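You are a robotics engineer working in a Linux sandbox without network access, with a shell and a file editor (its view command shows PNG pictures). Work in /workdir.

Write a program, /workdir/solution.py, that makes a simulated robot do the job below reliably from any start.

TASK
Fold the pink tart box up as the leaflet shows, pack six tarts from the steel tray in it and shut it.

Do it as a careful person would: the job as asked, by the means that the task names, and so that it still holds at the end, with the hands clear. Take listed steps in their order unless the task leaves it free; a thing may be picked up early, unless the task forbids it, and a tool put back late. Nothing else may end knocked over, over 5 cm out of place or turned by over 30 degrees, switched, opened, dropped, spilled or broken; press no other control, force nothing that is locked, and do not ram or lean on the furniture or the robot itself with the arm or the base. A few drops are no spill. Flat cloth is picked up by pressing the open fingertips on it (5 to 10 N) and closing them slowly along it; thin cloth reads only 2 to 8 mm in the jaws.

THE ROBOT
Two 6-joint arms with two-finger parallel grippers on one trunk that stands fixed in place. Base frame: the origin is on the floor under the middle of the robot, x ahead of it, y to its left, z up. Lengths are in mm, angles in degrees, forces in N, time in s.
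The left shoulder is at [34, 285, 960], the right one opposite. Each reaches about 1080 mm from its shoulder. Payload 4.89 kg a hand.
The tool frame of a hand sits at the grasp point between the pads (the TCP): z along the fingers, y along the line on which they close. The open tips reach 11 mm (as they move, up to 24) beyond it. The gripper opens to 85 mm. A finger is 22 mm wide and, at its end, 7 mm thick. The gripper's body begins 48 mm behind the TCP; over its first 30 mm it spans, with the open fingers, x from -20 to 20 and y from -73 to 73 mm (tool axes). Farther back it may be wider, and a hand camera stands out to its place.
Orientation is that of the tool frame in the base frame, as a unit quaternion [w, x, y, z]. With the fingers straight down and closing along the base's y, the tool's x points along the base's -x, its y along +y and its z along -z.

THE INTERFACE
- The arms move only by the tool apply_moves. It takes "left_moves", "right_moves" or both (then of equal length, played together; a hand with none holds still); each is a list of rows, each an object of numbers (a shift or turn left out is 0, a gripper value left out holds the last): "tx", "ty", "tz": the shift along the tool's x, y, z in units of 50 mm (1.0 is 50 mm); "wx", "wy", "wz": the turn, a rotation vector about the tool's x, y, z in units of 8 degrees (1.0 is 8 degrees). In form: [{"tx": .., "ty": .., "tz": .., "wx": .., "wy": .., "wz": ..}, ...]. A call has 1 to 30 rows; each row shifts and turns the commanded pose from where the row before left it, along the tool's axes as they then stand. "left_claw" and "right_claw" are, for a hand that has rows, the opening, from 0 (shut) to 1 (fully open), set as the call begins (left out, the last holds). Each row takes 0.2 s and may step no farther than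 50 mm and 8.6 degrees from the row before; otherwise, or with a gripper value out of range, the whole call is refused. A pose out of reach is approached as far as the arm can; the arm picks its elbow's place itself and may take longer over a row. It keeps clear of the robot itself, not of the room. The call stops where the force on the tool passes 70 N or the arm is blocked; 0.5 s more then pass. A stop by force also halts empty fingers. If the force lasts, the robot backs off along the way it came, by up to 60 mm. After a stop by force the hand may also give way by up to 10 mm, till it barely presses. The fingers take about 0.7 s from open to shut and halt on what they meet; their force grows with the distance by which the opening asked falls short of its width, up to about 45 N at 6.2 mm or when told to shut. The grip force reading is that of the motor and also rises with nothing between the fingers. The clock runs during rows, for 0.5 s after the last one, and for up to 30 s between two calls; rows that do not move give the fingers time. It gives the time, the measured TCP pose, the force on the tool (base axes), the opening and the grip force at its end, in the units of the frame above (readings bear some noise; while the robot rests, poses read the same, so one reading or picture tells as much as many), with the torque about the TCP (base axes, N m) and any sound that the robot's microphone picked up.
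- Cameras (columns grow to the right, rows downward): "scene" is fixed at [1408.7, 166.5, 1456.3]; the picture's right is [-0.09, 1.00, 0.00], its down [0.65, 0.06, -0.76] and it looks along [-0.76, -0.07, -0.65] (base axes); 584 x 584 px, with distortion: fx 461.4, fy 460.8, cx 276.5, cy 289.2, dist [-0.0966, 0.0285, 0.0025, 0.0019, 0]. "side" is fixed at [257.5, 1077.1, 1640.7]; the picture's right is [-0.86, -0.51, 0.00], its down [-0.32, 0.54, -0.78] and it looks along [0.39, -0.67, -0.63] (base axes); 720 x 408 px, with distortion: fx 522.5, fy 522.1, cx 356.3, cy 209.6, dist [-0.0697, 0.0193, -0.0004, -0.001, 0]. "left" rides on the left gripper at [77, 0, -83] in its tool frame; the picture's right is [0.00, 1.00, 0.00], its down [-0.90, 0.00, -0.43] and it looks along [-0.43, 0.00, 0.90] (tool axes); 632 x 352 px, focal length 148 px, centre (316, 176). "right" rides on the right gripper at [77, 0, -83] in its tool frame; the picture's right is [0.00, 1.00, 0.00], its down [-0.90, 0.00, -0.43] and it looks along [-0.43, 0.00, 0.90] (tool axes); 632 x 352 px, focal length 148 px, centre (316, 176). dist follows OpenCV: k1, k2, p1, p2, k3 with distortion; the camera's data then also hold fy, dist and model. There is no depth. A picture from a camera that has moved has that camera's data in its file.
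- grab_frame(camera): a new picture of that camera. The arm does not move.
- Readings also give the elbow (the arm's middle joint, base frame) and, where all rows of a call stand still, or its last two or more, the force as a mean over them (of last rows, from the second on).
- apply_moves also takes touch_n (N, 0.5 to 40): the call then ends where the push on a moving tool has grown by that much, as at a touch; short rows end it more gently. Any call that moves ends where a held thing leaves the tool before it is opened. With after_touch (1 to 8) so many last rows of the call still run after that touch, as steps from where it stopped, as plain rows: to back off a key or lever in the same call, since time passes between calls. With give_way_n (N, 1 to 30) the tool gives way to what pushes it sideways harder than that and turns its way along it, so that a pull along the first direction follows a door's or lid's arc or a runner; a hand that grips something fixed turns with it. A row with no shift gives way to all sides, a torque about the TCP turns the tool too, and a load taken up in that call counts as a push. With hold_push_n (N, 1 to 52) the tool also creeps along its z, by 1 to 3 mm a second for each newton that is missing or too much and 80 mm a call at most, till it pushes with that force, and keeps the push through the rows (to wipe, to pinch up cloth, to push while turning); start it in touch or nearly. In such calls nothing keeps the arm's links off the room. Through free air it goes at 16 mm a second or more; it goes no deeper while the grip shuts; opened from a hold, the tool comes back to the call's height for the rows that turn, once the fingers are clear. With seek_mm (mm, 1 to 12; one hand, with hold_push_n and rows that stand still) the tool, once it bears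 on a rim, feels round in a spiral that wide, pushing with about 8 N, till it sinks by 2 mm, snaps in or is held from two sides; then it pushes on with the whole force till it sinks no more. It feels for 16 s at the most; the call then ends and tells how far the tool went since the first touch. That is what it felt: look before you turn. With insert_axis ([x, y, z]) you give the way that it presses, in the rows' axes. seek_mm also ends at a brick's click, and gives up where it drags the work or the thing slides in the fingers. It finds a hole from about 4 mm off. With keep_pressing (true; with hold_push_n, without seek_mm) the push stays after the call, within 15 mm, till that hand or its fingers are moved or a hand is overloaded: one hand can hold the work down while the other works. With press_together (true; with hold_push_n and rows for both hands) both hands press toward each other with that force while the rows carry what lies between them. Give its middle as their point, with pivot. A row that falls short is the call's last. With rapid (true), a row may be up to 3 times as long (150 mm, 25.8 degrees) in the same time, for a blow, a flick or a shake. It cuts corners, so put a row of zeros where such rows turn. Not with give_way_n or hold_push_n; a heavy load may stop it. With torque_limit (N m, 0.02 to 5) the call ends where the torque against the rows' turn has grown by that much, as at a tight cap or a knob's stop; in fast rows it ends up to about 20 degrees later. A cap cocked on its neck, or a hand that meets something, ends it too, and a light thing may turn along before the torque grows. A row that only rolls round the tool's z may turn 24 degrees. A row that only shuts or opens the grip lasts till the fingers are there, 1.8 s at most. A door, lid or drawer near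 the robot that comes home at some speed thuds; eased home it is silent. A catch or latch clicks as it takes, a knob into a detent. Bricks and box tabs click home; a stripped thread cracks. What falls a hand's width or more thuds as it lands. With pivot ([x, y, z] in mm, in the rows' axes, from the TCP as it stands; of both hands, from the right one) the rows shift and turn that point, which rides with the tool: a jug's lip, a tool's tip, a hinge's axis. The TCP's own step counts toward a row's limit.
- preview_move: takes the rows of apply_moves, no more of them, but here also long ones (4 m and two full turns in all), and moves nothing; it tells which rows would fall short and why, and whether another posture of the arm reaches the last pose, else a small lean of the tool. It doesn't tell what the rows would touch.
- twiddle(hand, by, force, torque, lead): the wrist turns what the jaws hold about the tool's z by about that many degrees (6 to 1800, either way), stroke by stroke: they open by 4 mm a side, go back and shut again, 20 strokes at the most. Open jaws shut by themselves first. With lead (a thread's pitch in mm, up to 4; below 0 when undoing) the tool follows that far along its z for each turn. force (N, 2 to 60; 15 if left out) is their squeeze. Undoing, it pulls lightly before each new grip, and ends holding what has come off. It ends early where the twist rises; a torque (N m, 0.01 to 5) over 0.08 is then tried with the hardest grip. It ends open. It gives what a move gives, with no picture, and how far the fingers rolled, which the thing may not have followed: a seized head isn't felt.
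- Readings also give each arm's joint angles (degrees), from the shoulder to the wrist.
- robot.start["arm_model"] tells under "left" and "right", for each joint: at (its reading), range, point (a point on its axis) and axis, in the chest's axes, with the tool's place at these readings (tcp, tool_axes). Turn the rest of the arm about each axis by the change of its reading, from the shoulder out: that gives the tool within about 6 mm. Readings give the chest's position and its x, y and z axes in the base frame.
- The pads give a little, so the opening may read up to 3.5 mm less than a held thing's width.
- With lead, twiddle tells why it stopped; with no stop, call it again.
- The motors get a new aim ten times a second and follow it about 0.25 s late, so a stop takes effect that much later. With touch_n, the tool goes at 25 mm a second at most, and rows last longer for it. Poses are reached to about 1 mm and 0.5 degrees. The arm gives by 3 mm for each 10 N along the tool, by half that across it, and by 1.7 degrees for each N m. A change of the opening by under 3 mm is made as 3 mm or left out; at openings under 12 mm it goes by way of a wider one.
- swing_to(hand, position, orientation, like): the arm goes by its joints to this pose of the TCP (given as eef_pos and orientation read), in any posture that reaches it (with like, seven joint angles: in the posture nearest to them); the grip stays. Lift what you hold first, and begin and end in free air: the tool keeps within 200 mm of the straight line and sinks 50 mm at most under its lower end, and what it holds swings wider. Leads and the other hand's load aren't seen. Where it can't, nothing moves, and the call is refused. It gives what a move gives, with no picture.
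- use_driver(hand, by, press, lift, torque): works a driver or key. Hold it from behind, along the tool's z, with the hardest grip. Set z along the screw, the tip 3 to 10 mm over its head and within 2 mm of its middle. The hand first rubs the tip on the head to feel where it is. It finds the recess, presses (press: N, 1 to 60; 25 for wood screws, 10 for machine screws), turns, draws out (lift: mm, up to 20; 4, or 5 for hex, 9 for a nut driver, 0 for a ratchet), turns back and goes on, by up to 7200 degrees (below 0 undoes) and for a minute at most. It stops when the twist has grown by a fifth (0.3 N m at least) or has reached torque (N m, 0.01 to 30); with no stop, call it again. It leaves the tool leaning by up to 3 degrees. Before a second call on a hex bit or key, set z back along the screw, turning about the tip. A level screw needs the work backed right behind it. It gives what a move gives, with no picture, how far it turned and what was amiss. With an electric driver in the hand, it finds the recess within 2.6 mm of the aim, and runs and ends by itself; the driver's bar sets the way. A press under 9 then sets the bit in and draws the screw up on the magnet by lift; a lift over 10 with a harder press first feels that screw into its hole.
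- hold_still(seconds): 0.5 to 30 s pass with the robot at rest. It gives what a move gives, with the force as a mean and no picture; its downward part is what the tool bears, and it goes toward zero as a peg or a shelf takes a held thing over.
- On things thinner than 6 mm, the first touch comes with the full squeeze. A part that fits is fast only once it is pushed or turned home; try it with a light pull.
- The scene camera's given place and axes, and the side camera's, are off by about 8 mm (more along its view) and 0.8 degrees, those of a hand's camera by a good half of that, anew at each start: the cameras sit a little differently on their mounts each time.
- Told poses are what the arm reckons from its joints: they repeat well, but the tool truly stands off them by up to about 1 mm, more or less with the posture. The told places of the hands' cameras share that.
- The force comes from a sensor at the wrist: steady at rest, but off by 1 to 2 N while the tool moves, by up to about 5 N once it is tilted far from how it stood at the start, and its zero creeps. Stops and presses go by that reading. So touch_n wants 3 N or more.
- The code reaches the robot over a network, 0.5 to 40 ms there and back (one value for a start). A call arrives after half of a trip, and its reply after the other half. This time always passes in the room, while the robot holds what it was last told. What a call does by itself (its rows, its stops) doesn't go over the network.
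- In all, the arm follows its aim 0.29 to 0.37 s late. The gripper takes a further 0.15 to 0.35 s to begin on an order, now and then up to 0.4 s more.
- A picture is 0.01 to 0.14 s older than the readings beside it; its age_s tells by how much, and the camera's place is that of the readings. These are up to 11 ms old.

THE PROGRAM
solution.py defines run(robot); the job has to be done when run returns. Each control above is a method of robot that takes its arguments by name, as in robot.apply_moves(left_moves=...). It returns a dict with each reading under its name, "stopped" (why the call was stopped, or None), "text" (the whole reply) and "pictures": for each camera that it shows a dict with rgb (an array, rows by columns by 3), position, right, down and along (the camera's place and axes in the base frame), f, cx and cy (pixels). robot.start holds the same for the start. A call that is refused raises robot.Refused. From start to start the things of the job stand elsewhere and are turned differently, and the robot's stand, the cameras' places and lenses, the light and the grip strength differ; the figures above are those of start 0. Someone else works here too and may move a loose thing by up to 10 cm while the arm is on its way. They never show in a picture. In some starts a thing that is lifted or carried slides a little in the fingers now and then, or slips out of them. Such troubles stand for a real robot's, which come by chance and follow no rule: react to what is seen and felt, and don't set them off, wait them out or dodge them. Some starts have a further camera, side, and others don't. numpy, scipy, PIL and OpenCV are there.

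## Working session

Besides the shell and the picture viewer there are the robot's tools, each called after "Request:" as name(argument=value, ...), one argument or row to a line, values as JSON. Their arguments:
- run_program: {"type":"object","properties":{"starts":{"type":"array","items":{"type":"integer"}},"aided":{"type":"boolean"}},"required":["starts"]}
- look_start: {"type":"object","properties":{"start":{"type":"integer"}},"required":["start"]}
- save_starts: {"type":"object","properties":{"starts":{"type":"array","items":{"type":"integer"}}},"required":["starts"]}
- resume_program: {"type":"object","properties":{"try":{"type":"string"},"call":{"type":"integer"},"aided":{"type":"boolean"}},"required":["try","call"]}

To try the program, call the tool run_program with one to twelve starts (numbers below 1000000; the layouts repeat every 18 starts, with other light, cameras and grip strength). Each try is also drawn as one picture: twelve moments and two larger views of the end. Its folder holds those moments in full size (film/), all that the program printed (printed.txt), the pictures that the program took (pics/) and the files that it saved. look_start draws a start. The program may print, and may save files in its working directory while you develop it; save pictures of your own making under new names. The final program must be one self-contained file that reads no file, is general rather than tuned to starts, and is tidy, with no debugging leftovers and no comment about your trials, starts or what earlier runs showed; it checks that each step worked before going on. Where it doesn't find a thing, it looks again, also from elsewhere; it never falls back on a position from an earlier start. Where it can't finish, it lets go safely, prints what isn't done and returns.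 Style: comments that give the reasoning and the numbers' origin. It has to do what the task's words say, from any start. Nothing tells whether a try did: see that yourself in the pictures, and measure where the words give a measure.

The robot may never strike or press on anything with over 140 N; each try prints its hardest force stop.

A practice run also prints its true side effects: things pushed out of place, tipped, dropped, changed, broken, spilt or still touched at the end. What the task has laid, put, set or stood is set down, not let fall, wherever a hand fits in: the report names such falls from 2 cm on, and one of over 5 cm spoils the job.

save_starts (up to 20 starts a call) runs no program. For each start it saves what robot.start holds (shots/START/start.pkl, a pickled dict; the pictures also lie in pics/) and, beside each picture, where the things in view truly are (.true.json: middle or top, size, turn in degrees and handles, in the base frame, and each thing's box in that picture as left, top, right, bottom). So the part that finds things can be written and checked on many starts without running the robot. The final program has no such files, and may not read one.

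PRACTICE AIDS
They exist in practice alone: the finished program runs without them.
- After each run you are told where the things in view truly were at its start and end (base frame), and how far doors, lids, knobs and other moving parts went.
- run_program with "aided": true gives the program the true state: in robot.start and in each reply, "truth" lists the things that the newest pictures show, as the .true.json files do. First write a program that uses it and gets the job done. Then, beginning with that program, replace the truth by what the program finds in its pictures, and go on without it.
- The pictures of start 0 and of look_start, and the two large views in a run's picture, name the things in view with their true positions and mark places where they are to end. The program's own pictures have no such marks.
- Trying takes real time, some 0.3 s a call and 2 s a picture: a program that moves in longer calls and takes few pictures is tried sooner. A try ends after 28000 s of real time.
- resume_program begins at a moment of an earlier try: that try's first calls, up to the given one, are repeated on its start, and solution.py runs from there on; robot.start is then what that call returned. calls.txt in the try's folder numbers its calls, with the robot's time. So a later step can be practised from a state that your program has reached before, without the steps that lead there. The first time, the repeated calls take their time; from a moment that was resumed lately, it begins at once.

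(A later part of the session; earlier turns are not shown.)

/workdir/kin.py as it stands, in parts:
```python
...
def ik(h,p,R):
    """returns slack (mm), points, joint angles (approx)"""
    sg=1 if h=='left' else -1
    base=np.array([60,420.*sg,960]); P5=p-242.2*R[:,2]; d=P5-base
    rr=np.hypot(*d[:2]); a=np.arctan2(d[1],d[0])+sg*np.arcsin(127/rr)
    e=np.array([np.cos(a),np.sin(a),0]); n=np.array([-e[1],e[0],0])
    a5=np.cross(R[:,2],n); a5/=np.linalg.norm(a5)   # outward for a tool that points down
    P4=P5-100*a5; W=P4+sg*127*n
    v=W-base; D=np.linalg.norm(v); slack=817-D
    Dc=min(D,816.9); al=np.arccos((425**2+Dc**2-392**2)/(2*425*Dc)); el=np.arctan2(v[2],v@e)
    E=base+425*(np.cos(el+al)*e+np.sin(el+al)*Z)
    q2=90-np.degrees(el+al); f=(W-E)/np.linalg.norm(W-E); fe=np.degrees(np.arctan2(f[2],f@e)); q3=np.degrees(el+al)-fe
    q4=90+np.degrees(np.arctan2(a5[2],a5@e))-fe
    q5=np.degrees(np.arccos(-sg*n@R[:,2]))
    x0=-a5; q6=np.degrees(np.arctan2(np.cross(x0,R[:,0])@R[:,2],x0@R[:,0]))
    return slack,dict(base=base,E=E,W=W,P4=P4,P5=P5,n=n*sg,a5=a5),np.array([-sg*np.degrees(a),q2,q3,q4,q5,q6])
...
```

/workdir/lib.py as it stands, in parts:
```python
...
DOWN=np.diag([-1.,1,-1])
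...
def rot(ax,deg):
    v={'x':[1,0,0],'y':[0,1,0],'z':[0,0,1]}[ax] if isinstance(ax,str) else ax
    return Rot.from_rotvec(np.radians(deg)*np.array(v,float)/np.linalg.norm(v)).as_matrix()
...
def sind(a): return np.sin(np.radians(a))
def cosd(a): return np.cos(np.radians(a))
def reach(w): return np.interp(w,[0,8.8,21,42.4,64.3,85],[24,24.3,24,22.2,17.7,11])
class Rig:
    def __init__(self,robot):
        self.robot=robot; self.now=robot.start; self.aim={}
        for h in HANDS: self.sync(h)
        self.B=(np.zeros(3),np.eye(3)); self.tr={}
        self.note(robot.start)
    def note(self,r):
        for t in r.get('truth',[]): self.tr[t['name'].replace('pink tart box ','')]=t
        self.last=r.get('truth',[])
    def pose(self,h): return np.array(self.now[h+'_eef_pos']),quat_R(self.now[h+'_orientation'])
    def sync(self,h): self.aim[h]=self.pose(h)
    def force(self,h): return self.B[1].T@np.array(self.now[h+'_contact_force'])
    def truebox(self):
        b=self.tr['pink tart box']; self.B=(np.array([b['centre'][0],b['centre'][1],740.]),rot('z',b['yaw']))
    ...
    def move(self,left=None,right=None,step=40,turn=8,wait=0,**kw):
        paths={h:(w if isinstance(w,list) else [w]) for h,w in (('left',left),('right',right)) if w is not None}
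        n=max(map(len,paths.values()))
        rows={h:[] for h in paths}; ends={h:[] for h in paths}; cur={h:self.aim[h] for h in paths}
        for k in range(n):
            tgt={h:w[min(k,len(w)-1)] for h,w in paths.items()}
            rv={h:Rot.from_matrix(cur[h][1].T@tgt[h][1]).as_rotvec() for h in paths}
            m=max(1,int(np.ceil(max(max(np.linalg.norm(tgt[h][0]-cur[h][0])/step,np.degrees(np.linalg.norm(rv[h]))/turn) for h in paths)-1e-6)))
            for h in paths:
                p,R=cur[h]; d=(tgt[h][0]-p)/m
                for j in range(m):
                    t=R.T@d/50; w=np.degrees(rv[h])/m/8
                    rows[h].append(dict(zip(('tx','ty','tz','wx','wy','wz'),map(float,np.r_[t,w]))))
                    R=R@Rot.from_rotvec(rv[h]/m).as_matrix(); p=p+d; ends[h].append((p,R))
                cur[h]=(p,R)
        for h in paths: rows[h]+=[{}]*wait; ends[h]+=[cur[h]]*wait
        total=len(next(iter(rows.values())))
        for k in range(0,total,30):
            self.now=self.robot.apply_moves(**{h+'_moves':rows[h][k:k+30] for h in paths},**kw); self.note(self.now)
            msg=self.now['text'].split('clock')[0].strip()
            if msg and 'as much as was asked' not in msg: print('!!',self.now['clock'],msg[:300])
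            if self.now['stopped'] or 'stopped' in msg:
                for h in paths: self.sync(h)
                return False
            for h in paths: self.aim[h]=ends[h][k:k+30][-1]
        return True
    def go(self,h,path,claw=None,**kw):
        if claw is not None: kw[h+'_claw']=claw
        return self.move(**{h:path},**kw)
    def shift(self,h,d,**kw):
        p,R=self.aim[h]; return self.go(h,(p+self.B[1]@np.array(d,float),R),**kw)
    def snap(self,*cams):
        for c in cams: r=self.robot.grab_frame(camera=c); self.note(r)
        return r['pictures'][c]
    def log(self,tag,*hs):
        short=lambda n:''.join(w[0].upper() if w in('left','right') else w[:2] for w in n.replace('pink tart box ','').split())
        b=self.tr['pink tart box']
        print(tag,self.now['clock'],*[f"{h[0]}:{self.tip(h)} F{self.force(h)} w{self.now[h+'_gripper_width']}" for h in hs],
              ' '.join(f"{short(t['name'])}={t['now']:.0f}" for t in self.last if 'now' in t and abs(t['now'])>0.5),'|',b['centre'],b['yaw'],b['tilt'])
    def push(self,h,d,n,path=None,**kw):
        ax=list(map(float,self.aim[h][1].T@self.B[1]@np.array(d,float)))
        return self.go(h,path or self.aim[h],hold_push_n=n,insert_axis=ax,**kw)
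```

```bash
cd /workdir; sed -i 's/127\/rr/133.3\/rr/; s/sg\*127\*n/sg*133.3*n/' kin.py; python3 kin.py | cut -c1-20,330-; python3 - <<'E'
import re
s=open('/workdir/lib.py').read()
s=s.replace("""            for h in paths: self.aim[h]=ends[h][k:k+30][-1]
""","""            for h in paths:
                self.aim[h]=ends[h][k:k+30][-1]
                e=np.linalg.norm(self.aim[h][0]-self.pose(h)[0])
                if e>4 and 'hold_push_n' not in kw and np.linalg.norm(self.force(h))<4: print('!! short',h,self.now['clock'],round(e,1))
""")
s+='''    def leave(self,h,d,**kw):
        self.sync(h); self.shift(h,d,**kw); self.sync(h)
'''
open('/workdir/lib.py','w').write(s)
E
cat > steps.py <<'E'
def hand_R(yaw=0,lean=0,pull=0):
    return rot('y',-pull)@rot('x',lean)@rot('z',yaw)@DOWN
def cur(r,h,off):
    p,Rw=r.aim[h]; return r.B[1].T@(p+Rw@np.array(off,float)-r.B[0])
def low_corner(R):
    pts=[np.array([a,b,24.]) for a in (-11,11) for b in (-7,7)]
    z=np.array([(R@p)[2] for p in pts]); return np.mean([p for p,q in zip(pts,z) if q<z.min()+.1],0)
def pin_pose(r,xy,R,z): return r.at([*xy,z],R,low_corner(R))
def pin(r,h,xy,R,n=40):
    r.go(h,pin_pose(r,xy,R,6),claw=0)
    r.push(h,[0,0,-1],n,wait=3,keep_pressing=True); r.log('pin',h)
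def unpin(r,h,up=45): r.leave(h,[0,0,up],step=15)
def drag(r,h,d,yaw=0,at=(0,0),R=None):
    R=hand_R(0) if R is None else R
    off=(0,0,11)
    r.go(h,[r.at([*at,60],R,off),r.at([*at,6],R,off)],claw=1)
    r.push(h,[0,0,-1],10,wait=2)
    r.push(h,[0,0,-1],10,r.at([at[0]+d[0],at[1]+d[1],6],rot('z',yaw)@R,off),step=6,turn=2); r.log('drag',h)
    r.leave(h,[0,0,50]); r.truebox()
class Flap:
    def __init__(s,hinge,heading,L,leads=False):
        s.o=np.array([*hinge,0.]); s.Q=rot('z',heading); s.L=L; s.sg=-1 if leads else 1
        s.R0=rot('z',180 if leads else 0)@DOWN; s.w=30
        s.A=np.array([-11*s.sg,22*s.sg,reach(30)]); s.M=s.A*[1,0,1]
    def at(s,r,p,R=np.eye(3),off=None):
        return r.at(s.o+s.Q@np.array(p,float),s.Q@R@s.R0,s.M if off is None else off)
    def cur(s,r,h,off): return s.Q.T@(cur(r,h,off)-s.o)
    def over(s,r,z=90): return s.at(r,[-s.L-5,22,z],rot('z',-3),s.A)
def lift(r,h,f,N=14):
    R=rot('z',-3); e=f.Q[:,0]; L=f.L
    r.go(h,f.at(r,[-L-5,22,4],R,f.A),claw=30/85)
    r.shift(h,[0,0,-6],step=2,touch_n=3)
    r.shift(h,e*4+[0,0,-.5],step=4)
    r.push(h,e,N,wait=1,keep_pressing=True); r.log('push',h)
    a0=f.cur(r,h,f.A); W=44
    path=[f.at(r,a0+[0,0,W*sind(a)+.15*a],rot('x',a)@R,f.A) for a in (1,2,3.5,5,7)]
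    a1=a0+[0,0,W*sind(7)+1.05]
    path+=[f.at(r,a1-[max(0,W*sind(y)),0,0],rot('x',7)@rot('z',y),f.A) for y in (-1,1,3)]
    p0,Rw=path[-1]
    path+=[(p0+r.B[1]@f.Q@np.array([L*(cosd(7)-cosd(a)),0,L*(sind(a)-sind(7))]),Rw) for a in (9,12,15,18,22,26,30,34,38)]
    r.push(h,e,N,path); r.log('lifted',h); r.sync(h)
    p,Rw=r.aim[h]; r.aim[h]=(p-r.B[1]@e*(r.force(h)@e)/3,Rw)
def fold_side(r,h,f,peak=138):
    z=24; d=(z-1)*np.tan(np.radians(peak-90))
    r.go(h,[f.at(r,[-22,0,22]),f.at(r,[d,0,z])],step=10,wait=2); r.log('peak',h)
    r.go(h,[f.at(r,[0,0,30]),f.at(r,[-25,0,45]),f.at(r,[-35,0,100])],step=20); r.sync(h); r.log('free',h)
def fold_ear(r,h,sx,sy,R,peak=165):
    S=rot('y',sx*15)
    def P(n,y,u=26,dz=0): return r.at(np.array([sx*101,sy*72.8,1+dz])+S@np.array([-sx*n,sy*y,u]),R)
    arc=[P(38*sind(a)-10*cosd(a),38*cosd(a)+10*sind(a)) for a in list(range(0,peak-5,15))+[peak]]
    r.go(h,[P(-32,40,dz=80),P(-32,40)],claw=0,step=30)
    r.go(h,arc,step=12,wait=1); r.log('ear',h)
    r.go(h,[P(20,-42,dz=10),P(25,-42,dz=80)],step=20); r.sync(h); r.log('ear free',h)
def fold_flat(r,h,f,z=16,d=34):
    r.go(h,[f.at(r,[-22,0,22]),f.at(r,[0,0,22]),f.at(r,[20,0,20]),f.at(r,[d,0,z])],step=10,wait=2); r.log('peak',h)
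    r.go(h,[f.at(r,[15,0,26]),f.at(r,[-10,0,36]),f.at(r,[-30,0,50]),f.at(r,[-35,0,100])],step=20); r.sync(h); r.log('free',h)
E
cat > e.py <<'E'
def run(robot):
    r=Rig(robot); r.truebox()
    R=hand_R(0)
    r.move(left=r.at([-160,150,200],R),right=r.at([0,-20,120],R),left_claw=30/85,right_claw=1)
    drag(r,'right',(-35,45))
    near=Flap((-101,10),0,53); far=Flap((101,40),180,53,True)
    Rp=hand_R(0,40)
    r.move(left=near.over(r),right=pin_pose(r,(20,-45),Rp,50),right_claw=0)
    pin(r,'right',(20,-45),Rp)
    lift(r,'left',near); fold_side(r,'left',near); r.truebox()
    fold_ear(r,'left',-1,1,hand_R(0))
    unpin(r,'right'); pin(r,'right',(-20,-45),Rp); r.truebox()
    r.go('left',[r.at([0,100,110],R),far.over(r,110)])
    lift(r,'left',far); fold_side(r,'left',far); r.truebox()
    fold_ear(r,'left',1,1,hand_R(0,0,20))
    unpin(r,'right'); r.go('right',pin_pose(r,(0,-165),hand_R(0,45),40)); pin(r,'right',(0,-165),hand_R(0,45),20); r.truebox()
    fold_ear(r,'left',1,-1,hand_R(0,-15,20))
    fold_ear(r,'left',-1,-1,hand_R(0,-15,0))
    unpin(r,'right'); r.truebox()
    inner=Flap((0,-128.2),90,58)
    Rl=hand_R(0,-45)
    r.move(left=pin_pose(r,(0,-60),Rl,110),right=inner.over(r,60),right_claw=30/85)
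    pin(r,'left',(0,-92),Rl)
    r.snap('side','scene')
    lift(r,'right',inner); fold_flat(r,'right',inner,z=18,d=26); r.snap('side','scene')
E
cat > mk.sh <<'E'
cd /workdir; cat lib.py steps.py ${1:-e.py} > solution.py; python3 -m py_compile solution.py
E
sh mk.sh
```

```text
275.76397919543433 {0.        ]), 'a5': array([ 0.95125852, -0.30838873, -0.00190252])} [ 18.   11.4  97.1 108.4  90.  -18. ] [17.9, 11.4, 0.0, 97.2, 108.5, 90.0, 17.9]
284.6780927558747 {'5': array([ 0.97681649, -0.21407837,  0.        ])} [-12.4   7.   98.8 105.8  90.  -12.4] [-12.4, 6.9, 0.0, 98.8, 105.8, 90.0, -12.4]
```

Request:
run_program(
  starts=[5],
  aided=true,
)

```text
start 5: the program ran to its end; ended at 107 s after 57 calls; force stops 1, the hardest at 70 N; side effects: tart box front is still touched; picture: runs/017_start5/film.png
truly, at the start (base frame, mm): pink tart box middle [710.0, 94.0, 741.0], turned -4.0 degrees; tart middle [726.0, -172.0, 754.0], turned -43.0 degrees; pink tart box inside top [710.0, 96.0, 742.0], turned -4.0 degrees; tart middle [807.0, -250.0, 754.0], turned 26.0 degrees; tart middle [649.0, -254.0, 754.0], turned -66.0 degrees; tart middle [804.0, -170.0, 754.0], turned 3.0 degrees; tart middle [647.0, -174.0, 754.0], turned -89.0 degrees; tart middle [728.0, -252.0, 754.0], turned -20.0 degrees; pink tart box left back ear middle [590.0, 204.0, 741.0], turned to 0.0 degrees (shut 90.0, open 0.0); pink tart box left side middle [583.0, 103.0, 741.0], turned to 0.0 degrees (shut 90.0, open 0.0); pink tart box back wall middle [717.0, 196.0, 741.0], turned to -0.0 degrees (shut 90.0, open 0.0); pink tart box left lid wing middle [607.0, 305.0, 741.0], turned to 0.0 degrees (shut 90.0, open 0.0); pink tart box lid middle [724.0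, 293.0, 741.0], turned to 0.0 degrees (shut 90.0, open 0.0); pink tart box left front ear middle [576.0, 1.0, 741.0], turned to -0.0 degrees (shut 90.0, open 0.0); pink tart box front wall middle [703.0, -8.0, 741.0], turned to -0.0 degrees (shut 90.0, open 0.0); pink tart box lid flap middle [730.0, 386.0, 741.0], turned to 0.0 degrees (shut 90.0, open 0.0)
truly, at the end (base frame, mm): pink tart box middle [662.0, 135.0, 741.0], turned -1.0 degrees; tart middle [726.0, -172.0, 754.0], turned -43.0 degrees; pink tart box inside top [662.0, 137.0, 743.0], turned -1.0 degrees; tart middle [807.0, -250.0, 754.0], turned 26.0 degrees; tart middle [649.0, -254.0, 754.0], turned -66.0 degrees; tart middle [804.0, -170.0, 754.0], turned 3.0 degrees; tart middle [647.0, -174.0, 754.0], turned -89.0 degrees; tart middle [728.0, -252.0, 754.0], turned -20.0 degrees; pink tart box front wall middle [661.0, 33.0, 741.0], turned to 0.1 degrees (shut 90.0, open 0.0); pink tart box wall top middle [661.0, 4.0, 742.0], turned to 13.9 degrees (shut 90.0, open 0.0); pink tart box inner wall middle [661.0, -5.0, 768.0], turned to 60.5 degrees (shut 90.0, open 0.0); pink tart box right front ear middle [770.0, 32.0, 766.0], turned to 2.6 degrees (shut 90.0, open 0.0); pink tart box left front ear middle [542.0, 35.0, 761.0], turned to -1.5 degrees (shut 90.0, open 0.0); pink tart box right side middle [772.0, 134.0, 766.0], turned to 69.4 degrees (shut 90.0, open 0.0); pink tart box left side middle [544.0, 137.0, 761.0], turned to 49.6 degrees (shut 90.0, open 0.0); pink tart box back wall middle [663.0, 237.0, 741.0], turned to -0.2 degrees (shut 90.0, open 0.0)
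truly, parts that move: pink tart box left back ear turns from 90 (shut) to 0 (open) degrees: 0 at the start, -0.2 to 158 on the way, 81.1 at the end; pink tart box left side turns from 90 (shut) to 0 (open) degrees: 0 at the start, 0 to 135.5 on the way, 49.6 at the end; pink tart box back wall turns from 90 (shut) to 0 (open) degrees: -0 at the start, -0.2 to -0 on the way, -0.2 at the end; pink tart box left lid wing turns from 90 (shut) to 0 (open) degrees: 0 at the start, 0 to 0 on the way, 0 at the end; pink tart box lid turns from 90 (shut) to 0 (open) degrees: 0 at the start, 0 to 0 on the way, 0 at the end; pink tart box left front ear turns from 90 (shut) to 0 (open) degrees: -0 at the start, -1.5 to 1.2 on the way, -1.5 at the end; pink tart box front wall turns from 90 (shut) to 0 (open) degrees: -0 at the start, -0 to 0.6 on the way, 0.1 at the end; pink tart box lid flap turns from 90 (shut) to 0 (open) degrees: 0 at the start, 0 to 0 on the way, 0 at the end
7.   10.4  23.8] F[-4.   0.1  0.9] w30.4 Lsi=136 | [685.0, 134.0, 741.0] -6.0 0
free 28.8 l:[-147.6    9.6   98.8] F[ 0.1 -0.3 -0.1] w30.4 Lsi=69 | [685.0, 134.0, 741.0] -6.0 0
ear 34.3 l:[-88.4  38.4  31.5] F[0.5 0.9 0.7] w0.0 Lbaea=158 Lsi=61 | [685.0, 134.0, 741.0] -6.0 0
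ear free 36.0 l:[-83.8  31.2 112.7] F[-0.5 -0.2  0. ] w0.0 Lbaea=82 Lsi=59 | [685.0, 134.0, 741.0] -6.0 0
!! short right 37.3 19.9
pin 39.8 r:[-20.1 -38.9   5.1] F[-7.4 -3.2 36.3] w0.0 Lbaea=82 Lsi=59 | [684.0, 134.0, 741.0] -6.0 0
push 47.0 l:[165.3  38.4   0.2] F[13.3 -0.3 -0.2] w30.1 Rsi=1 Lsi=59 | [684.0, 134.0, 741.0] -6.0 0
lifted 51.1 l:[153.6  40.1  29.5] F[6.7 0.8 0.9] w30.1 Rsi=38 Lsi=59 Lbaea=82 | [684.0, 134.0, 741.0] -5.0 0
peak 53.6 l:[88.2 39.2 23.7] F[5.9 0.7 2.1] w30.1 Rsi=137 Rbaea=-2 Lsi=59 Rfrea=-2 | [684.0, 134.0, 741.0] -5.0 0
free 55.6 l:[147.4  38.6  98.5] F[ 0.2 -0.6 -0.1] w30.1 Lsi=59 Rsi=70 Rbaea=-1 Rfrea=-1 | [684.0, 134.0, 741.0] -5.0 0
ear 60.5 l:[76.2 74.3 42.5] F[ 0.5  0.3 -0.4] w0.0 Rbaea=2 frwa=1 wato=1 Rsi=87 Lfrea=1 Lsi=54 | [686.0, 128.0, 741.0] -8.0 0
ear free 63.5 l:[ 84.   32.  113.4] F[ 0.  -0.2 -0.2] w0.0 frwa=1 wato=1 Lfrea=1 Lsi=54 Rsi=72 Rbaea=2 Rfrea=-1 | [686.0, 128.0, 741.0] -8.0 0
pin 68.7 r:[   0.1 -160.7    5.7] F[-4.5 -3.3 16.6] w0.0 Rsi=72 Rfrea=-1 Rbaea=2 Lfrea=1 | [686.0, 129.0, 741.0] -8.0 0
ear 74.6 l:[ 88.3 -39.2  31.7] F[ 0.8 -1.3 -0.4] w0.0 Rsi=104 Rfrea=2 Lfrea=1 Rbaea=1 | [660.0, 136.0, 741.0] 0.0 0
ear free 76.3 l:[ 82.6 -31.1 113.2] F[ 0.3 -0.8 -0.3] w0.0 Rsi=72 Rfrea=2 Lfrea=1 Rbaea=1 | [660.0, 136.0, 741.0] 0.0 0
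ear 82.7 l:[-88.4 -38.4  31.2] F[-0.2 -0.6 -0.2] w0.0 Lsi=50 Lfrea=-2 Lbaea=81 Rfrea=2 | [661.0, 135.0, 741.0] -1.0 0
ear free 84.3 l:[-83.7 -29.8 112.2] F[-0.3 -0.7 -0.3] w0.0 Rfrea=2 Lsi=50 Lbaea=81 Lfrea=-2 | [661.0, 135.0, 741.0] -1.0 0
!! short right 85.6 8.8
pin 91.7 l:[  0.7 -97.4   5.8] F[-10.4  -2.1  37. ] w0.0 Rfrea=2 Lfrea=-2 Rsi=72 Lsi=50 | [661.0, 135.0, 741.0] -1.0 0
push 97.3 r:[   0.9 -196.9   -0.1] F[ -1.  -15.    3.2] w30.1 Rfrea=2 Lfrea=-2 Rsi=72 Lsi=50 | [662.0, 135.0, 741.0] -1.0 0
lifted 101.3 r:[   1.8 -184.8   32.1] F[-0.2 -6.2  2.3] w30.1 inwa=15 wato=25 Rfrea=2 Lfrea=-2 Rsi=72 Lsi=50 | [662.0, 135.0, 741.0] -1.0 0
peak 104.4 r:[   0.5 -119.    20.7] F[ -1.6 -18.9  10.3] w30.4 inwa=116 wato=31 Rfrea=3 Lfrea=-2 Rsi=69 Lsi=50 | [662.0, 135.0, 741.0] -1.0 0
free 106.7 r:[   0.1 -174.4   98.9] F[0.5 0.4 0.5] w30.1 wato=14 inwa=60 Rfrea=3 Lfrea=-2 Rsi=69 Lsi=50 | [662.0, 135.0, 741.0] -1.0 0
```

```bash
cd /workdir; head -12 runs/017_start5/printed.txt | cut -c1-250; grep -n '!!' runs/017_start5/printed.txt; cat runs/017_start5/calls.txt | tr '\n' ';'; ls runs/017_start5/pics
```

```text
drag 9.0 r:[-32.7  43.3 -11. ] F[ 2.  -2.5 10.1] w86.5  | [682.0, 133.0, 741.0] -5.0 0
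!! short right 10.1 5.9
pin 14.5 r:[ 20.5 -39.4   5.1] F[-8.3 -2.9 35.8] w0.0  | [682.0, 134.0, 741.0] -5.0 0
push 20.1 l:[-163.6   11.3   -3.7] F[-11.5   1.1   0.9] w30.7  | [684.0, 134.0, 741.0] -5.0 0
lifted 24.2 l:[-151.9    9.7   26.3] F[-6.8  1.1  1.7] w30.4 Lsi=38 | [685.0, 134.0, 741.0] -5.0 0
peak 26.7 l:[-87.   10.4  23.8] F[-4.   0.1  0.9] w30.4 Lsi=136 | [685.0, 134.0, 741.0] -6.0 0
free 28.8 l:[-147.6    9.6   98.8] F[ 0.1 -0.3 -0.1] w30.4 Lsi=69 | [685.0, 134.0, 741.0] -6.0 0
ear 34.3 l:[-88.4  38.4  31.5] F[0.5 0.9 0.7] w0.0 Lbaea=158 Lsi=61 | [685.0, 134.0, 741.0] -6.0 0
ear free 36.0 l:[-83.8  31.2 112.7] F[-0.5 -0.2  0. ] w0.0 Lbaea=82 Lsi=59 | [685.0, 134.0, 741.0] -6.0 0
!! short right 37.3 19.9
pin 39.8 r:[-20.1 -38.9   5.1] F[-7.4 -3.2 36.3] w0.0 Lbaea=82 Lsi=59 | [684.0, 134.0, 741.0] -6.0 0
push 47.0 l:[165.3  38.4   0.2] F[13.3 -0.3 -0.2] w30.1 Rsi=1 Lsi=59 | [684.0, 134.0, 741.0] -6.0 0
2:!! short right 10.1 5.9
10:!! short right 37.3 19.9
23:!! short right 85.6 8.8
1 3.6 s apply_moves;2 5.1 s apply_moves;3 6.4 s apply_moves;4 9.0 s apply_moves;5 10.1 s apply_moves;6 12.0 s apply_moves;7 13.1 s apply_moves;8 14.5 s apply_moves;9 16.7 s apply_moves;10 18.0 s apply_moves;11 19.1 s apply_moves;12 20.1 s apply_moves;13 24.2 s apply_moves;14 26.7 s apply_moves;15 28.8 s apply_moves;16 30.8 s apply_moves;17 34.3 s apply_moves;18 36.0 s apply_moves;19 37.3 s apply_moves;20 38.3 s apply_moves;21 39.8 s apply_moves;22 42.1 s apply_moves;23 43.4 s apply_moves;24 44.9 s apply_moves;25 45.9 s apply_moves;26 47.0 s apply_moves;27 51.1 s apply_moves;28 53.6 s apply_moves;29 55.6 s apply_moves;30 57.7 s apply_moves;31 60.5 s apply_moves;32 63.5 s apply_moves;33 64.7 s apply_moves;34 66.2 s apply_moves;35 67.2 s apply_moves;36 68.7 s apply_moves;37 71.2 s apply_moves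;38 74.6 s apply_moves;39 76.3 s apply_moves;40 79.2 s apply_moves;41 82.7 s apply_moves;42 84.3 s apply_moves;43 85.6 s apply_moves;44 89.0 s apply_moves;45 90.2 s apply_moves;46 91.7 s apply_moves;47 91.7 s grab_frame;48 91.7 s grab_frame;49 93.7 s apply_moves;50 95.1 s apply_moves;51 96.2 s apply_moves;52 97.3 s apply_moves;53 101.3 s apply_moves;54 104.4 s apply_moves;55 106.7 s apply_moves;56 106.7 s grab_frame;57 106.7 s grab_frame;000_left.json
000_left.png
000_right.json
000_right.png
000_scene.json
000_scene.png
000_side.json
000_side.png
061_side.json
061_side.png
062_scene.json
062_scene.png
072_side.json
072_side.png
073_scene.json
073_scene.png
```

View /workdir/runs/017_start5/film.png

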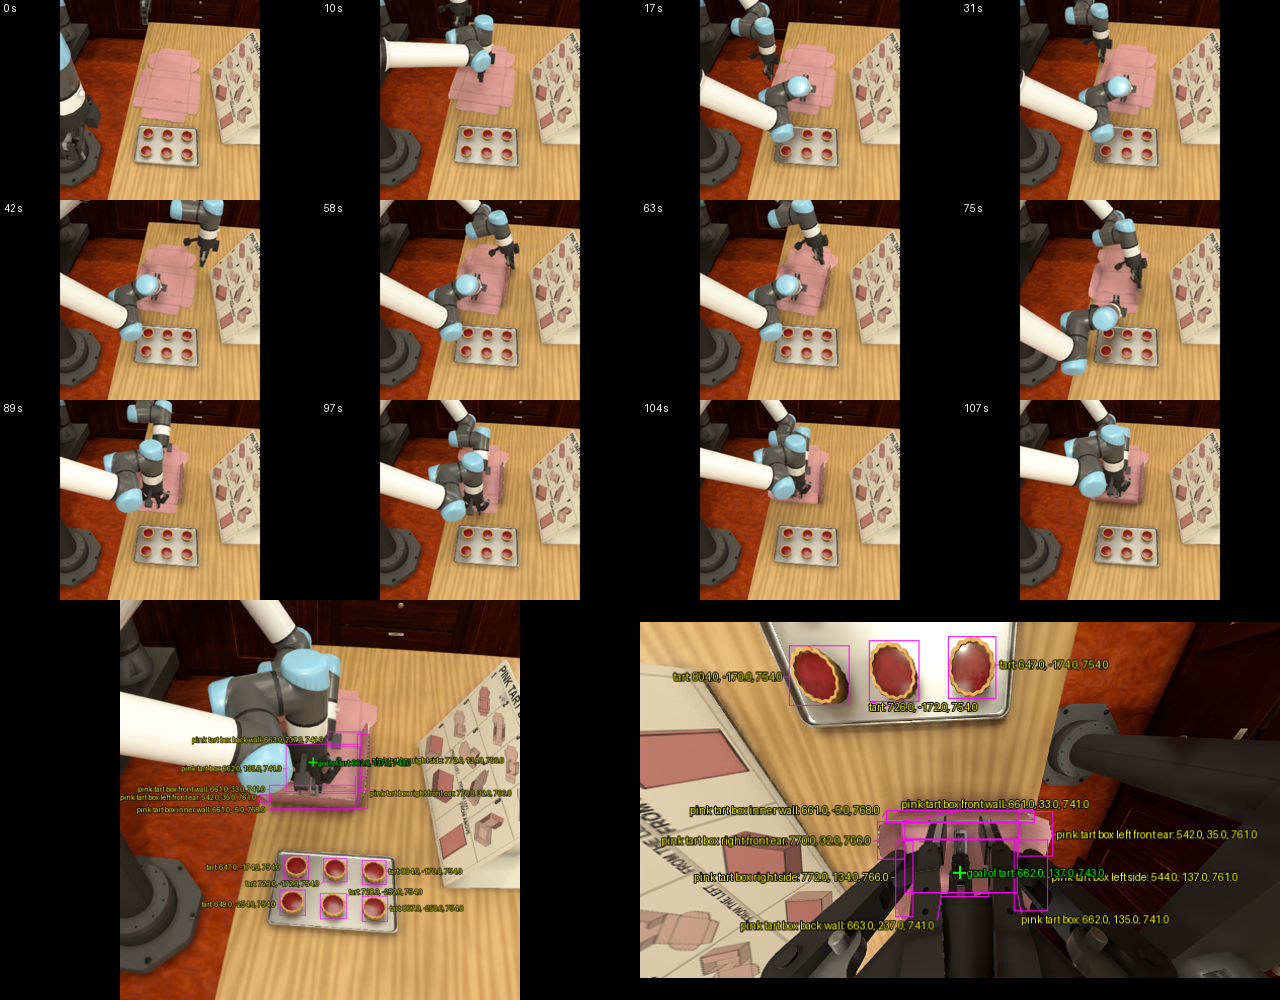

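```bash
cd /workdir
python3 - <<'E'
s=open('/workdir/lib.py').read()
s=s.replace("""            msg=self.now['text'].split('clock')[0].strip()
""","""            msg=self.now['text'].split('clock')[0].strip()
            if self.now['stopped'] and 'touch_n' not in kw: print('!! STOP',self.now['clock'],self.now['stopped'])
            for ln in self.now['text'].split('\\n'):
                if any(w in ln.lower() for w in('sound','heard','click','thud')): print('~~',self.now['clock'],ln[:200])
""")
s=s.replace("if e>4 and 'hold_push_n' not in kw and","if e>4 and not self.quiet and 'hold_push_n' not in kw and")
s=s.replace("self.sync(h); self.shift(h,d,**kw); self.sync(h)","self.sync(h); self.quiet=True; self.shift(h,d,**kw); self.quiet=False; self.sync(h)")
s=s.replace("class Rig:\n","class Rig:\n    quiet=False\n")
open('/workdir/lib.py','w').write(s)
s=open('/workdir/steps.py').read()
a=s.index('def fold_ear'); b=s.index('def fold_flat')
s=s[:a]+'''def fold_ear(r,h,sx,sy,R):
    z=22
    P=lambda x,y,z=z: r.at([sx*x,sy*y,z],R)
    r.go(h,[P(140,117,95),P(140,117),P(122,117),P(108,117)],claw=0,step=25); r.log('ear0',h)
    r.go(h,[P(106,117)]*3+[P(105,100),P(105,84),P(105,48)],claw=54/85,step=9); r.log('ear2',h)
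    r.go(h,[P(104,46)]*4,claw=5/85); r.log('ear3',h)
    r.go(h,[P(104,46)]*3+[P(105,46,40),P(105,46,100)],claw=30/85,step=25); r.sync(h); r.log('ear4',h)
'''+s[b:]
open('/workdir/steps.py','w').write(s)
E
cat > e.py <<'E'
def run(robot):
    r=Rig(robot); r.truebox()
    R=hand_R(0)
    r.move(left=r.at([-160,150,200],R),right=r.at([0,-20,120],R),left_claw=30/85,right_claw=1)
    drag(r,'right',(-55,45),3)
    near=Flap((-101,30),0,53); far=Flap((101,40),180,53,True)
    Rp=hand_R(0,40)
    r.move(left=near.over(r),right=pin_pose(r,(10,-50),Rp,50),right_claw=0)
    pin(r,'right',(10,-50),Rp)
    lift(r,'left',near); fold_side(r,'left',near); r.truebox()
    r.go('left',[r.at([-100,100,120],R),r.at([100,100,120],R),far.over(r,110)])
    lift(r,'left',far); fold_side(r,'left',far); r.truebox()
    Re=hand_R(-90)
    fold_ear(r,'left',1,1,Re); fold_ear(r,'left',-1,1,Re)
    unpin(r,'right'); r.go('right',pin_pose(r,(0,-112),hand_R(0,45),25)); pin(r,'right',(0,-112),hand_R(0,45),30); r.truebox()
    fold_ear(r,'left',-1,-1,Re)
    r.go('left',[r.at([-100,-20,130],Re),r.at([100,-20,130],Re)])
    fold_ear(r,'left',1,-1,Re)
    r.go('left',r.at([60,20,130],Re))
    unpin(r,'right'); r.truebox()
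    inner=Flap((0,-128.2),90,58)
    Rl=hand_R(0,-45)
    r.move(left=pin_pose(r,(0,-20),Rl,110),right=inner.over(r,60),right_claw=30/85)
    r.go('left',pin_pose(r,(0,-84),Rl,30),claw=0)
    pin(r,'left',(0,-84),Rl)
    r.snap('side','scene')
    lift(r,'right',inner)
    f=inner
    for d,z in ((-30,28),(-22,28),(-12,28),(0,28),(10,26),(18,24),(24,22)):
        r.go('right',f.at(r,[d,0,z]),step=10); r.log(f'in{d}','right')
    r.go('right',[f.at(r,[15,0,26]),f.at(r,[-10,0,36]),f.at(r,[-30,0,50]),f.at(r,[-35,0,100])],step=20); r.sync('right'); r.log('free','right')
    r.snap('side','scene')
E
sh mk.sh
```

```text
(no output)
```

Request:
run_program(
  starts=[5],
  aided=true,
)

```text
start 5: the program ran to its end; ended at 129 s after 67 calls; force stops 0; side effects: tart box front is still touched; tart box is still touched; picture: runs/018_start5/film.png
truly, at the start (base frame, mm): pink tart box middle [710.0, 94.0, 741.0], turned -4.0 degrees; tart middle [726.0, -172.0, 754.0], turned -43.0 degrees; pink tart box inside top [710.0, 96.0, 742.0], turned -4.0 degrees; tart middle [807.0, -250.0, 754.0], turned 26.0 degrees; tart middle [649.0, -254.0, 754.0], turned -66.0 degrees; tart middle [804.0, -170.0, 754.0], turned 3.0 degrees; tart middle [647.0, -174.0, 754.0], turned -89.0 degrees; tart middle [728.0, -252.0, 754.0], turned -20.0 degrees; pink tart box left back ear middle [590.0, 204.0, 741.0], turned to 0.0 degrees (shut 90.0, open 0.0); pink tart box left side middle [583.0, 103.0, 741.0], turned to 0.0 degrees (shut 90.0, open 0.0); pink tart box back wall middle [717.0, 196.0, 741.0], turned to -0.0 degrees (shut 90.0, open 0.0); pink tart box left lid wing middle [607.0, 305.0, 741.0], turned to 0.0 degrees (shut 90.0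, open 0.0); pink tart box lid middle [724.0, 293.0, 741.0], turned to 0.0 degrees (shut 90.0, open 0.0); pink tart box left front ear middle [576.0, 1.0, 741.0], turned to -0.0 degrees (shut 90.0, open 0.0); pink tart box front wall middle [703.0, -8.0, 741.0], turned to -0.0 degrees (shut 90.0, open 0.0); pink tart box lid flap middle [730.0, 386.0, 741.0], turned to 0.0 degrees (shut 90.0, open 0.0)
truly, at the end (base frame, mm): pink tart box middle [669.0, 135.0, 741.0], turned -4.0 degrees; tart middle [726.0, -172.0, 754.0], turned -43.0 degrees; pink tart box inside top [670.0, 137.0, 743.0], turned -4.0 degrees; tart middle [807.0, -250.0, 754.0], turned 26.0 degrees; tart middle [649.0, -254.0, 754.0], turned -66.0 degrees; tart middle [804.0, -170.0, 754.0], turned 3.0 degrees; tart middle [647.0, -174.0, 754.0], turned -89.0 degrees; tart middle [728.0, -252.0, 754.0], turned -20.0 degrees; pink tart box front wall middle [662.0, 33.0, 741.0], turned to 0.1 degrees (shut 90.0, open 0.0); pink tart box wall top middle [660.0, 6.0, 744.0], turned to 59.8 degrees (shut 90.0, open 0.0); pink tart box inner wall middle [659.0, -3.0, 771.0], turned to 12.5 degrees (shut 90.0, open 0.0); pink tart box right front ear middle [747.0, 58.0, 776.0], turned to 93.8 degrees (shut 90.0, open 0.0); pink tart box left front ear middle [580.0, 72.0, 777.0], turned to 95.7 degrees (shut 90.0, open 0.0); pink tart box right side middle [780.0, 127.0, 766.0], turned to 69.2 degrees (shut 90.0, open 0.0); pink tart box left side middle [558.0, 143.0, 766.0], turned to 67.5 degrees (shut 90.0, open 0.0); pink tart box left back ear middle [590.0, 211.0, 777.0], turned to 95.2 degrees (shut 90.0, open 0.0)
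truly, parts that move: pink tart box left back ear turns from 90 (shut) to 0 (open) degrees: 0 at the start, 0 to 172 on the way, 95.2 at the end; pink tart box left side turns from 90 (shut) to 0 (open) degrees: 0 at the start, 0 to 135 on the way, 67.5 at the end; pink tart box back wall turns from 90 (shut) to 0 (open) degrees: -0 at the start, -0 to -0 on the way, 0 at the end; pink tart box left lid wing turns from 90 (shut) to 0 (open) degrees: 0 at the start, 0 to 0 on the way, 0 at the end; pink tart box lid turns from 90 (shut) to 0 (open) degrees: 0 at the start, 0 to 0 on the way, 0 at the end; pink tart box left front ear turns from 90 (shut) to 0 (open) degrees: -0 at the start, -0 to 172 on the way, 95.7 at the end; pink tart box front wall turns from 90 (shut) to 0 (open) degrees: -0 at the start, -0.1 to 0.6 on the way, 0.1 at the end; pink tart box lid flap turns from 90 (shut) to 0 (open) degrees: 0 at the start, 0 to 0 on the way, 0 at the end
-105.1  -47.9   22.3] F[ 0.3 -0.6  0.3] w54.2 Lfrea=140 Lsi=68 Rfrea=-1 Lbaea=95 Rsi=68 | [667.0, 135.0, 741.0] -4.0 0
ear3 83.1 l:[-100.7  -45.9   22.7] F[ 8.9 -2.  -0.4] w8.1 Lfrea=172 Lsi=87 Rfrea=-1 Lbaea=95 Rsi=68 | [667.0, 135.0, 741.0] -4.0 0
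ear4 87.4 l:[-105.   -45.8   99.7] F[-0.7 -0.2 -0.2] w30.1 Lfrea=96 Lsi=68 Rfrea=-1 Lbaea=95 Rsi=68 | [667.0, 135.0, 741.0] -4.0 0
ear0 92.1 l:[ 108.1 -117.7   22.8] F[ 1.  -1.5  2.9] w0.0 Rfrea=8 Lfrea=96 Rsi=91 Lsi=68 Rbaea=92 | [667.0, 135.0, 742.0] -4.0 0
ear2 95.0 l:[105.2 -48.2  21.9] F[ 0.  -1.7  0.1] w54.2 Rfrea=141 Rsi=70 Lfrea=96 Rbaea=92 Lsi=68 | [667.0, 135.0, 741.0] -4.0 0
ear3 96.5 l:[100.6 -46.2  21.7] F[-8.5 -0.4  2. ] w8.4 Rfrea=172 Rsi=88 Lfrea=96 Rbaea=92 Lsi=68 | [668.0, 135.0, 741.0] -4.0 0
ear4 100.0 l:[105.2 -46.4 100. ] F[0.2 0.  0. ] w30.1 Rfrea=94 Lfrea=96 Rsi=69 Rbaea=92 Lsi=68 | [668.0, 135.0, 741.0] -4.0 0
pin 110.3 l:[ -0.1 -87.7   5.4] F[-10.4  -2.3  37.1] w0.0 Rfrea=94 Lfrea=96 Rsi=69 Lsi=68 Lbaea=95 | [668.0, 134.0, 741.0] -4.0 0
push 115.8 r:[  -0.8 -196.    -0.1] F[ -1.8 -12.1   2.8] w30.1 Rfrea=94 Lfrea=96 Rsi=69 Lsi=68 Lbaea=95 | [669.0, 134.0, 741.0] -4.0 0
lifted 119.9 r:[   0.6 -183.9   32. ] F[-0.3 -6.8  2.2] w30.1 inwa=15 wato=25 Rfrea=94 Lfrea=96 Rsi=69 Lsi=68 Lbaea=95 | [669.0, 135.0, 741.0] -4.0 0
in-30 121.0 r:[   0.3 -170.1   28.5] F[ 0.7 -4.6  3.3] w30.1 inwa=27 wato=32 Rfrea=94 Lfrea=96 Rsi=69 Lsi=68 Lbaea=95 | [669.0, 135.0, 741.0] -4.0 0
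in-22 121.8 r:[   0.4 -161.9   27.7] F[-0.3 -4.1  3. ] w30.1 inwa=28 wato=40 Rfrea=94 Lfrea=96 Rsi=69 Lsi=68 Lbaea=95 | [669.0, 135.0, 741.0] -4.0 0
in-12 122.7 r:[   0.2 -151.6   28.3] F[ 0.6 -2.5  1.7] w30.1 inwa=29 wato=51 Rfrea=94 Lfrea=96 Rsi=69 Lsi=68 Lbaea=95 | [669.0, 135.0, 741.0] -4.0 0
in0 123.8 r:[  -0.3 -140.4   27.1] F[ 1.3 -4.2  1.9] w30.1 inwa=28 wato=66 Rfrea=94 Lfrea=96 Rsi=69 Lsi=68 Lbaea=95 | [669.0, 135.0, 741.0] -4.0 0
in10 124.9 r:[  -0.2 -129.6   25.8] F[-0.1 -2.7  3.1] w30.1 inwa=26 wato=91 Rfrea=94 Lfrea=96 Rsi=69 Lsi=68 Lbaea=95 | [669.0, 135.0, 741.0] -4.0 0
in18 125.7 r:[  -0.2 -122.    23.5] F[ 0.7 -3.4  1.7] w30.1 inwa=24 frwa=1 wato=108 Rfrea=94 Lfrea=96 Rsi=69 Lsi=68 Lbaea=95 | [669.0, 135.0, 741.0] -4.0 0
in24 126.6 r:[  -0.6 -115.9   21.1] F[ 0.7 -2.8  2. ] w30.1 inwa=24 wato=121 Rfrea=94 Lfrea=96 Rsi=69 Lsi=68 Lbaea=95 | [669.0, 135.0, 741.0] -4.0 0
free 128.9 r:[  -0.1 -174.4   98.7] F[0.1 0.2 0.3] w30.1 wato=60 inwa=12 Rfrea=94 Lfrea=96 Rsi=69 Lsi=68 Lbaea=95 | [669.0, 135.0, 741.0] -4.0 0
```

```bash
cd /workdir; tail -5 runs/018_start5/calls.txt; cat >> steps.py <<'E'
def raise_front(r,h,peak=120):
    R=hand_R(90,20); off=(-11,0,23)
    P=lambda a,s: r.at([0,-75.6-s*cosd(a)-sind(a),1+s*sind(a)-cosd(a)],R,off)
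    r.go(h,[r.at([0,-165,60],R,off),r.at([0,-150,8],R,off),r.at([0,-135,8],R,off)],step=20); r.log('fr0',h)
    r.go(h,[r.at([0,-130,10],R,off),r.at([0,-127,14],R,off),r.at([0,-124,19],R,off),r.at([0,-119,23],R,off)],step=6); r.log('fr1',h)
    r.go(h,[r.at([0,-110,26],R,off),r.at([0,-95,30],R,off),r.at([0,-77,34],R,off)],step=8); r.log('fr2',h)
    r.go(h,[P(100,38),P(peak,40)],step=8); r.log('fr3',h)
    r.go(h,[r.at([0,-85,38],R,off),r.at([0,-125,45],R,off),r.at([0,-150,100],R,off)],step=20); r.sync(h); r.log('fr4',h)
def roll_in(r,h):
    W=44
    def P(y,z,lean,w=W): return r.at([0,y,z],hand_R(0,lean),(0,w/2,reach(w)))
    r.go(h,P(-105,100,28),claw=W/85); r.log('ri0',h)
    for y,z,l in ((-80,85,28),(-68,78,28),(-52,68,28),(-40,56,25),(-37,46,12),(-36,40,0)):
        r.go(h,P(y,z,l),step=10); r.log(f'ri{y}',h)
    r.go(h,[P(-45,38,0,34),P(-45,27,0,34)],claw=34/85,step=5); r.log('ri34',h)
    r.go(h,[P(-55,22,0,22)]*3,claw=22/85,step=5); r.log('ri22',h)
    r.go(h,[r.at([0,-72.8,16],hand_R(0))]*4,claw=12/85,step=5); r.log('ri12',h)
    r.go(h,[r.at([0,-72.8,16],hand_R(0))]*5,claw=0,step=5); r.log('ri0',h)
    r.snap('side',h)
    r.go(h,[r.at([0,-72.8,16],hand_R(0))]*4+[r.at([0,-72.8,110],hand_R(0))],claw=40/85,step=20); r.log('out',h)
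E
cat > e.py <<'E'
def run(robot):
    r=Rig(robot); r.truebox()
    Rl=hand_R(0,-45)
    unpin(r,'left',60); r.go('left',pin_pose(r,(0,40),Rl,30)); pin(r,'left',(0,40),Rl,30); r.truebox()
    raise_front(r,'right'); r.snap('side'); r.truebox()
    roll_in(r,'right'); r.snap('side','right')
E
sh mk.sh
```

```text
63 125.7 s apply_moves
64 126.6 s apply_moves
65 128.9 s apply_moves
66 128.9 s grab_frame
67 128.9 s grab_frame
```

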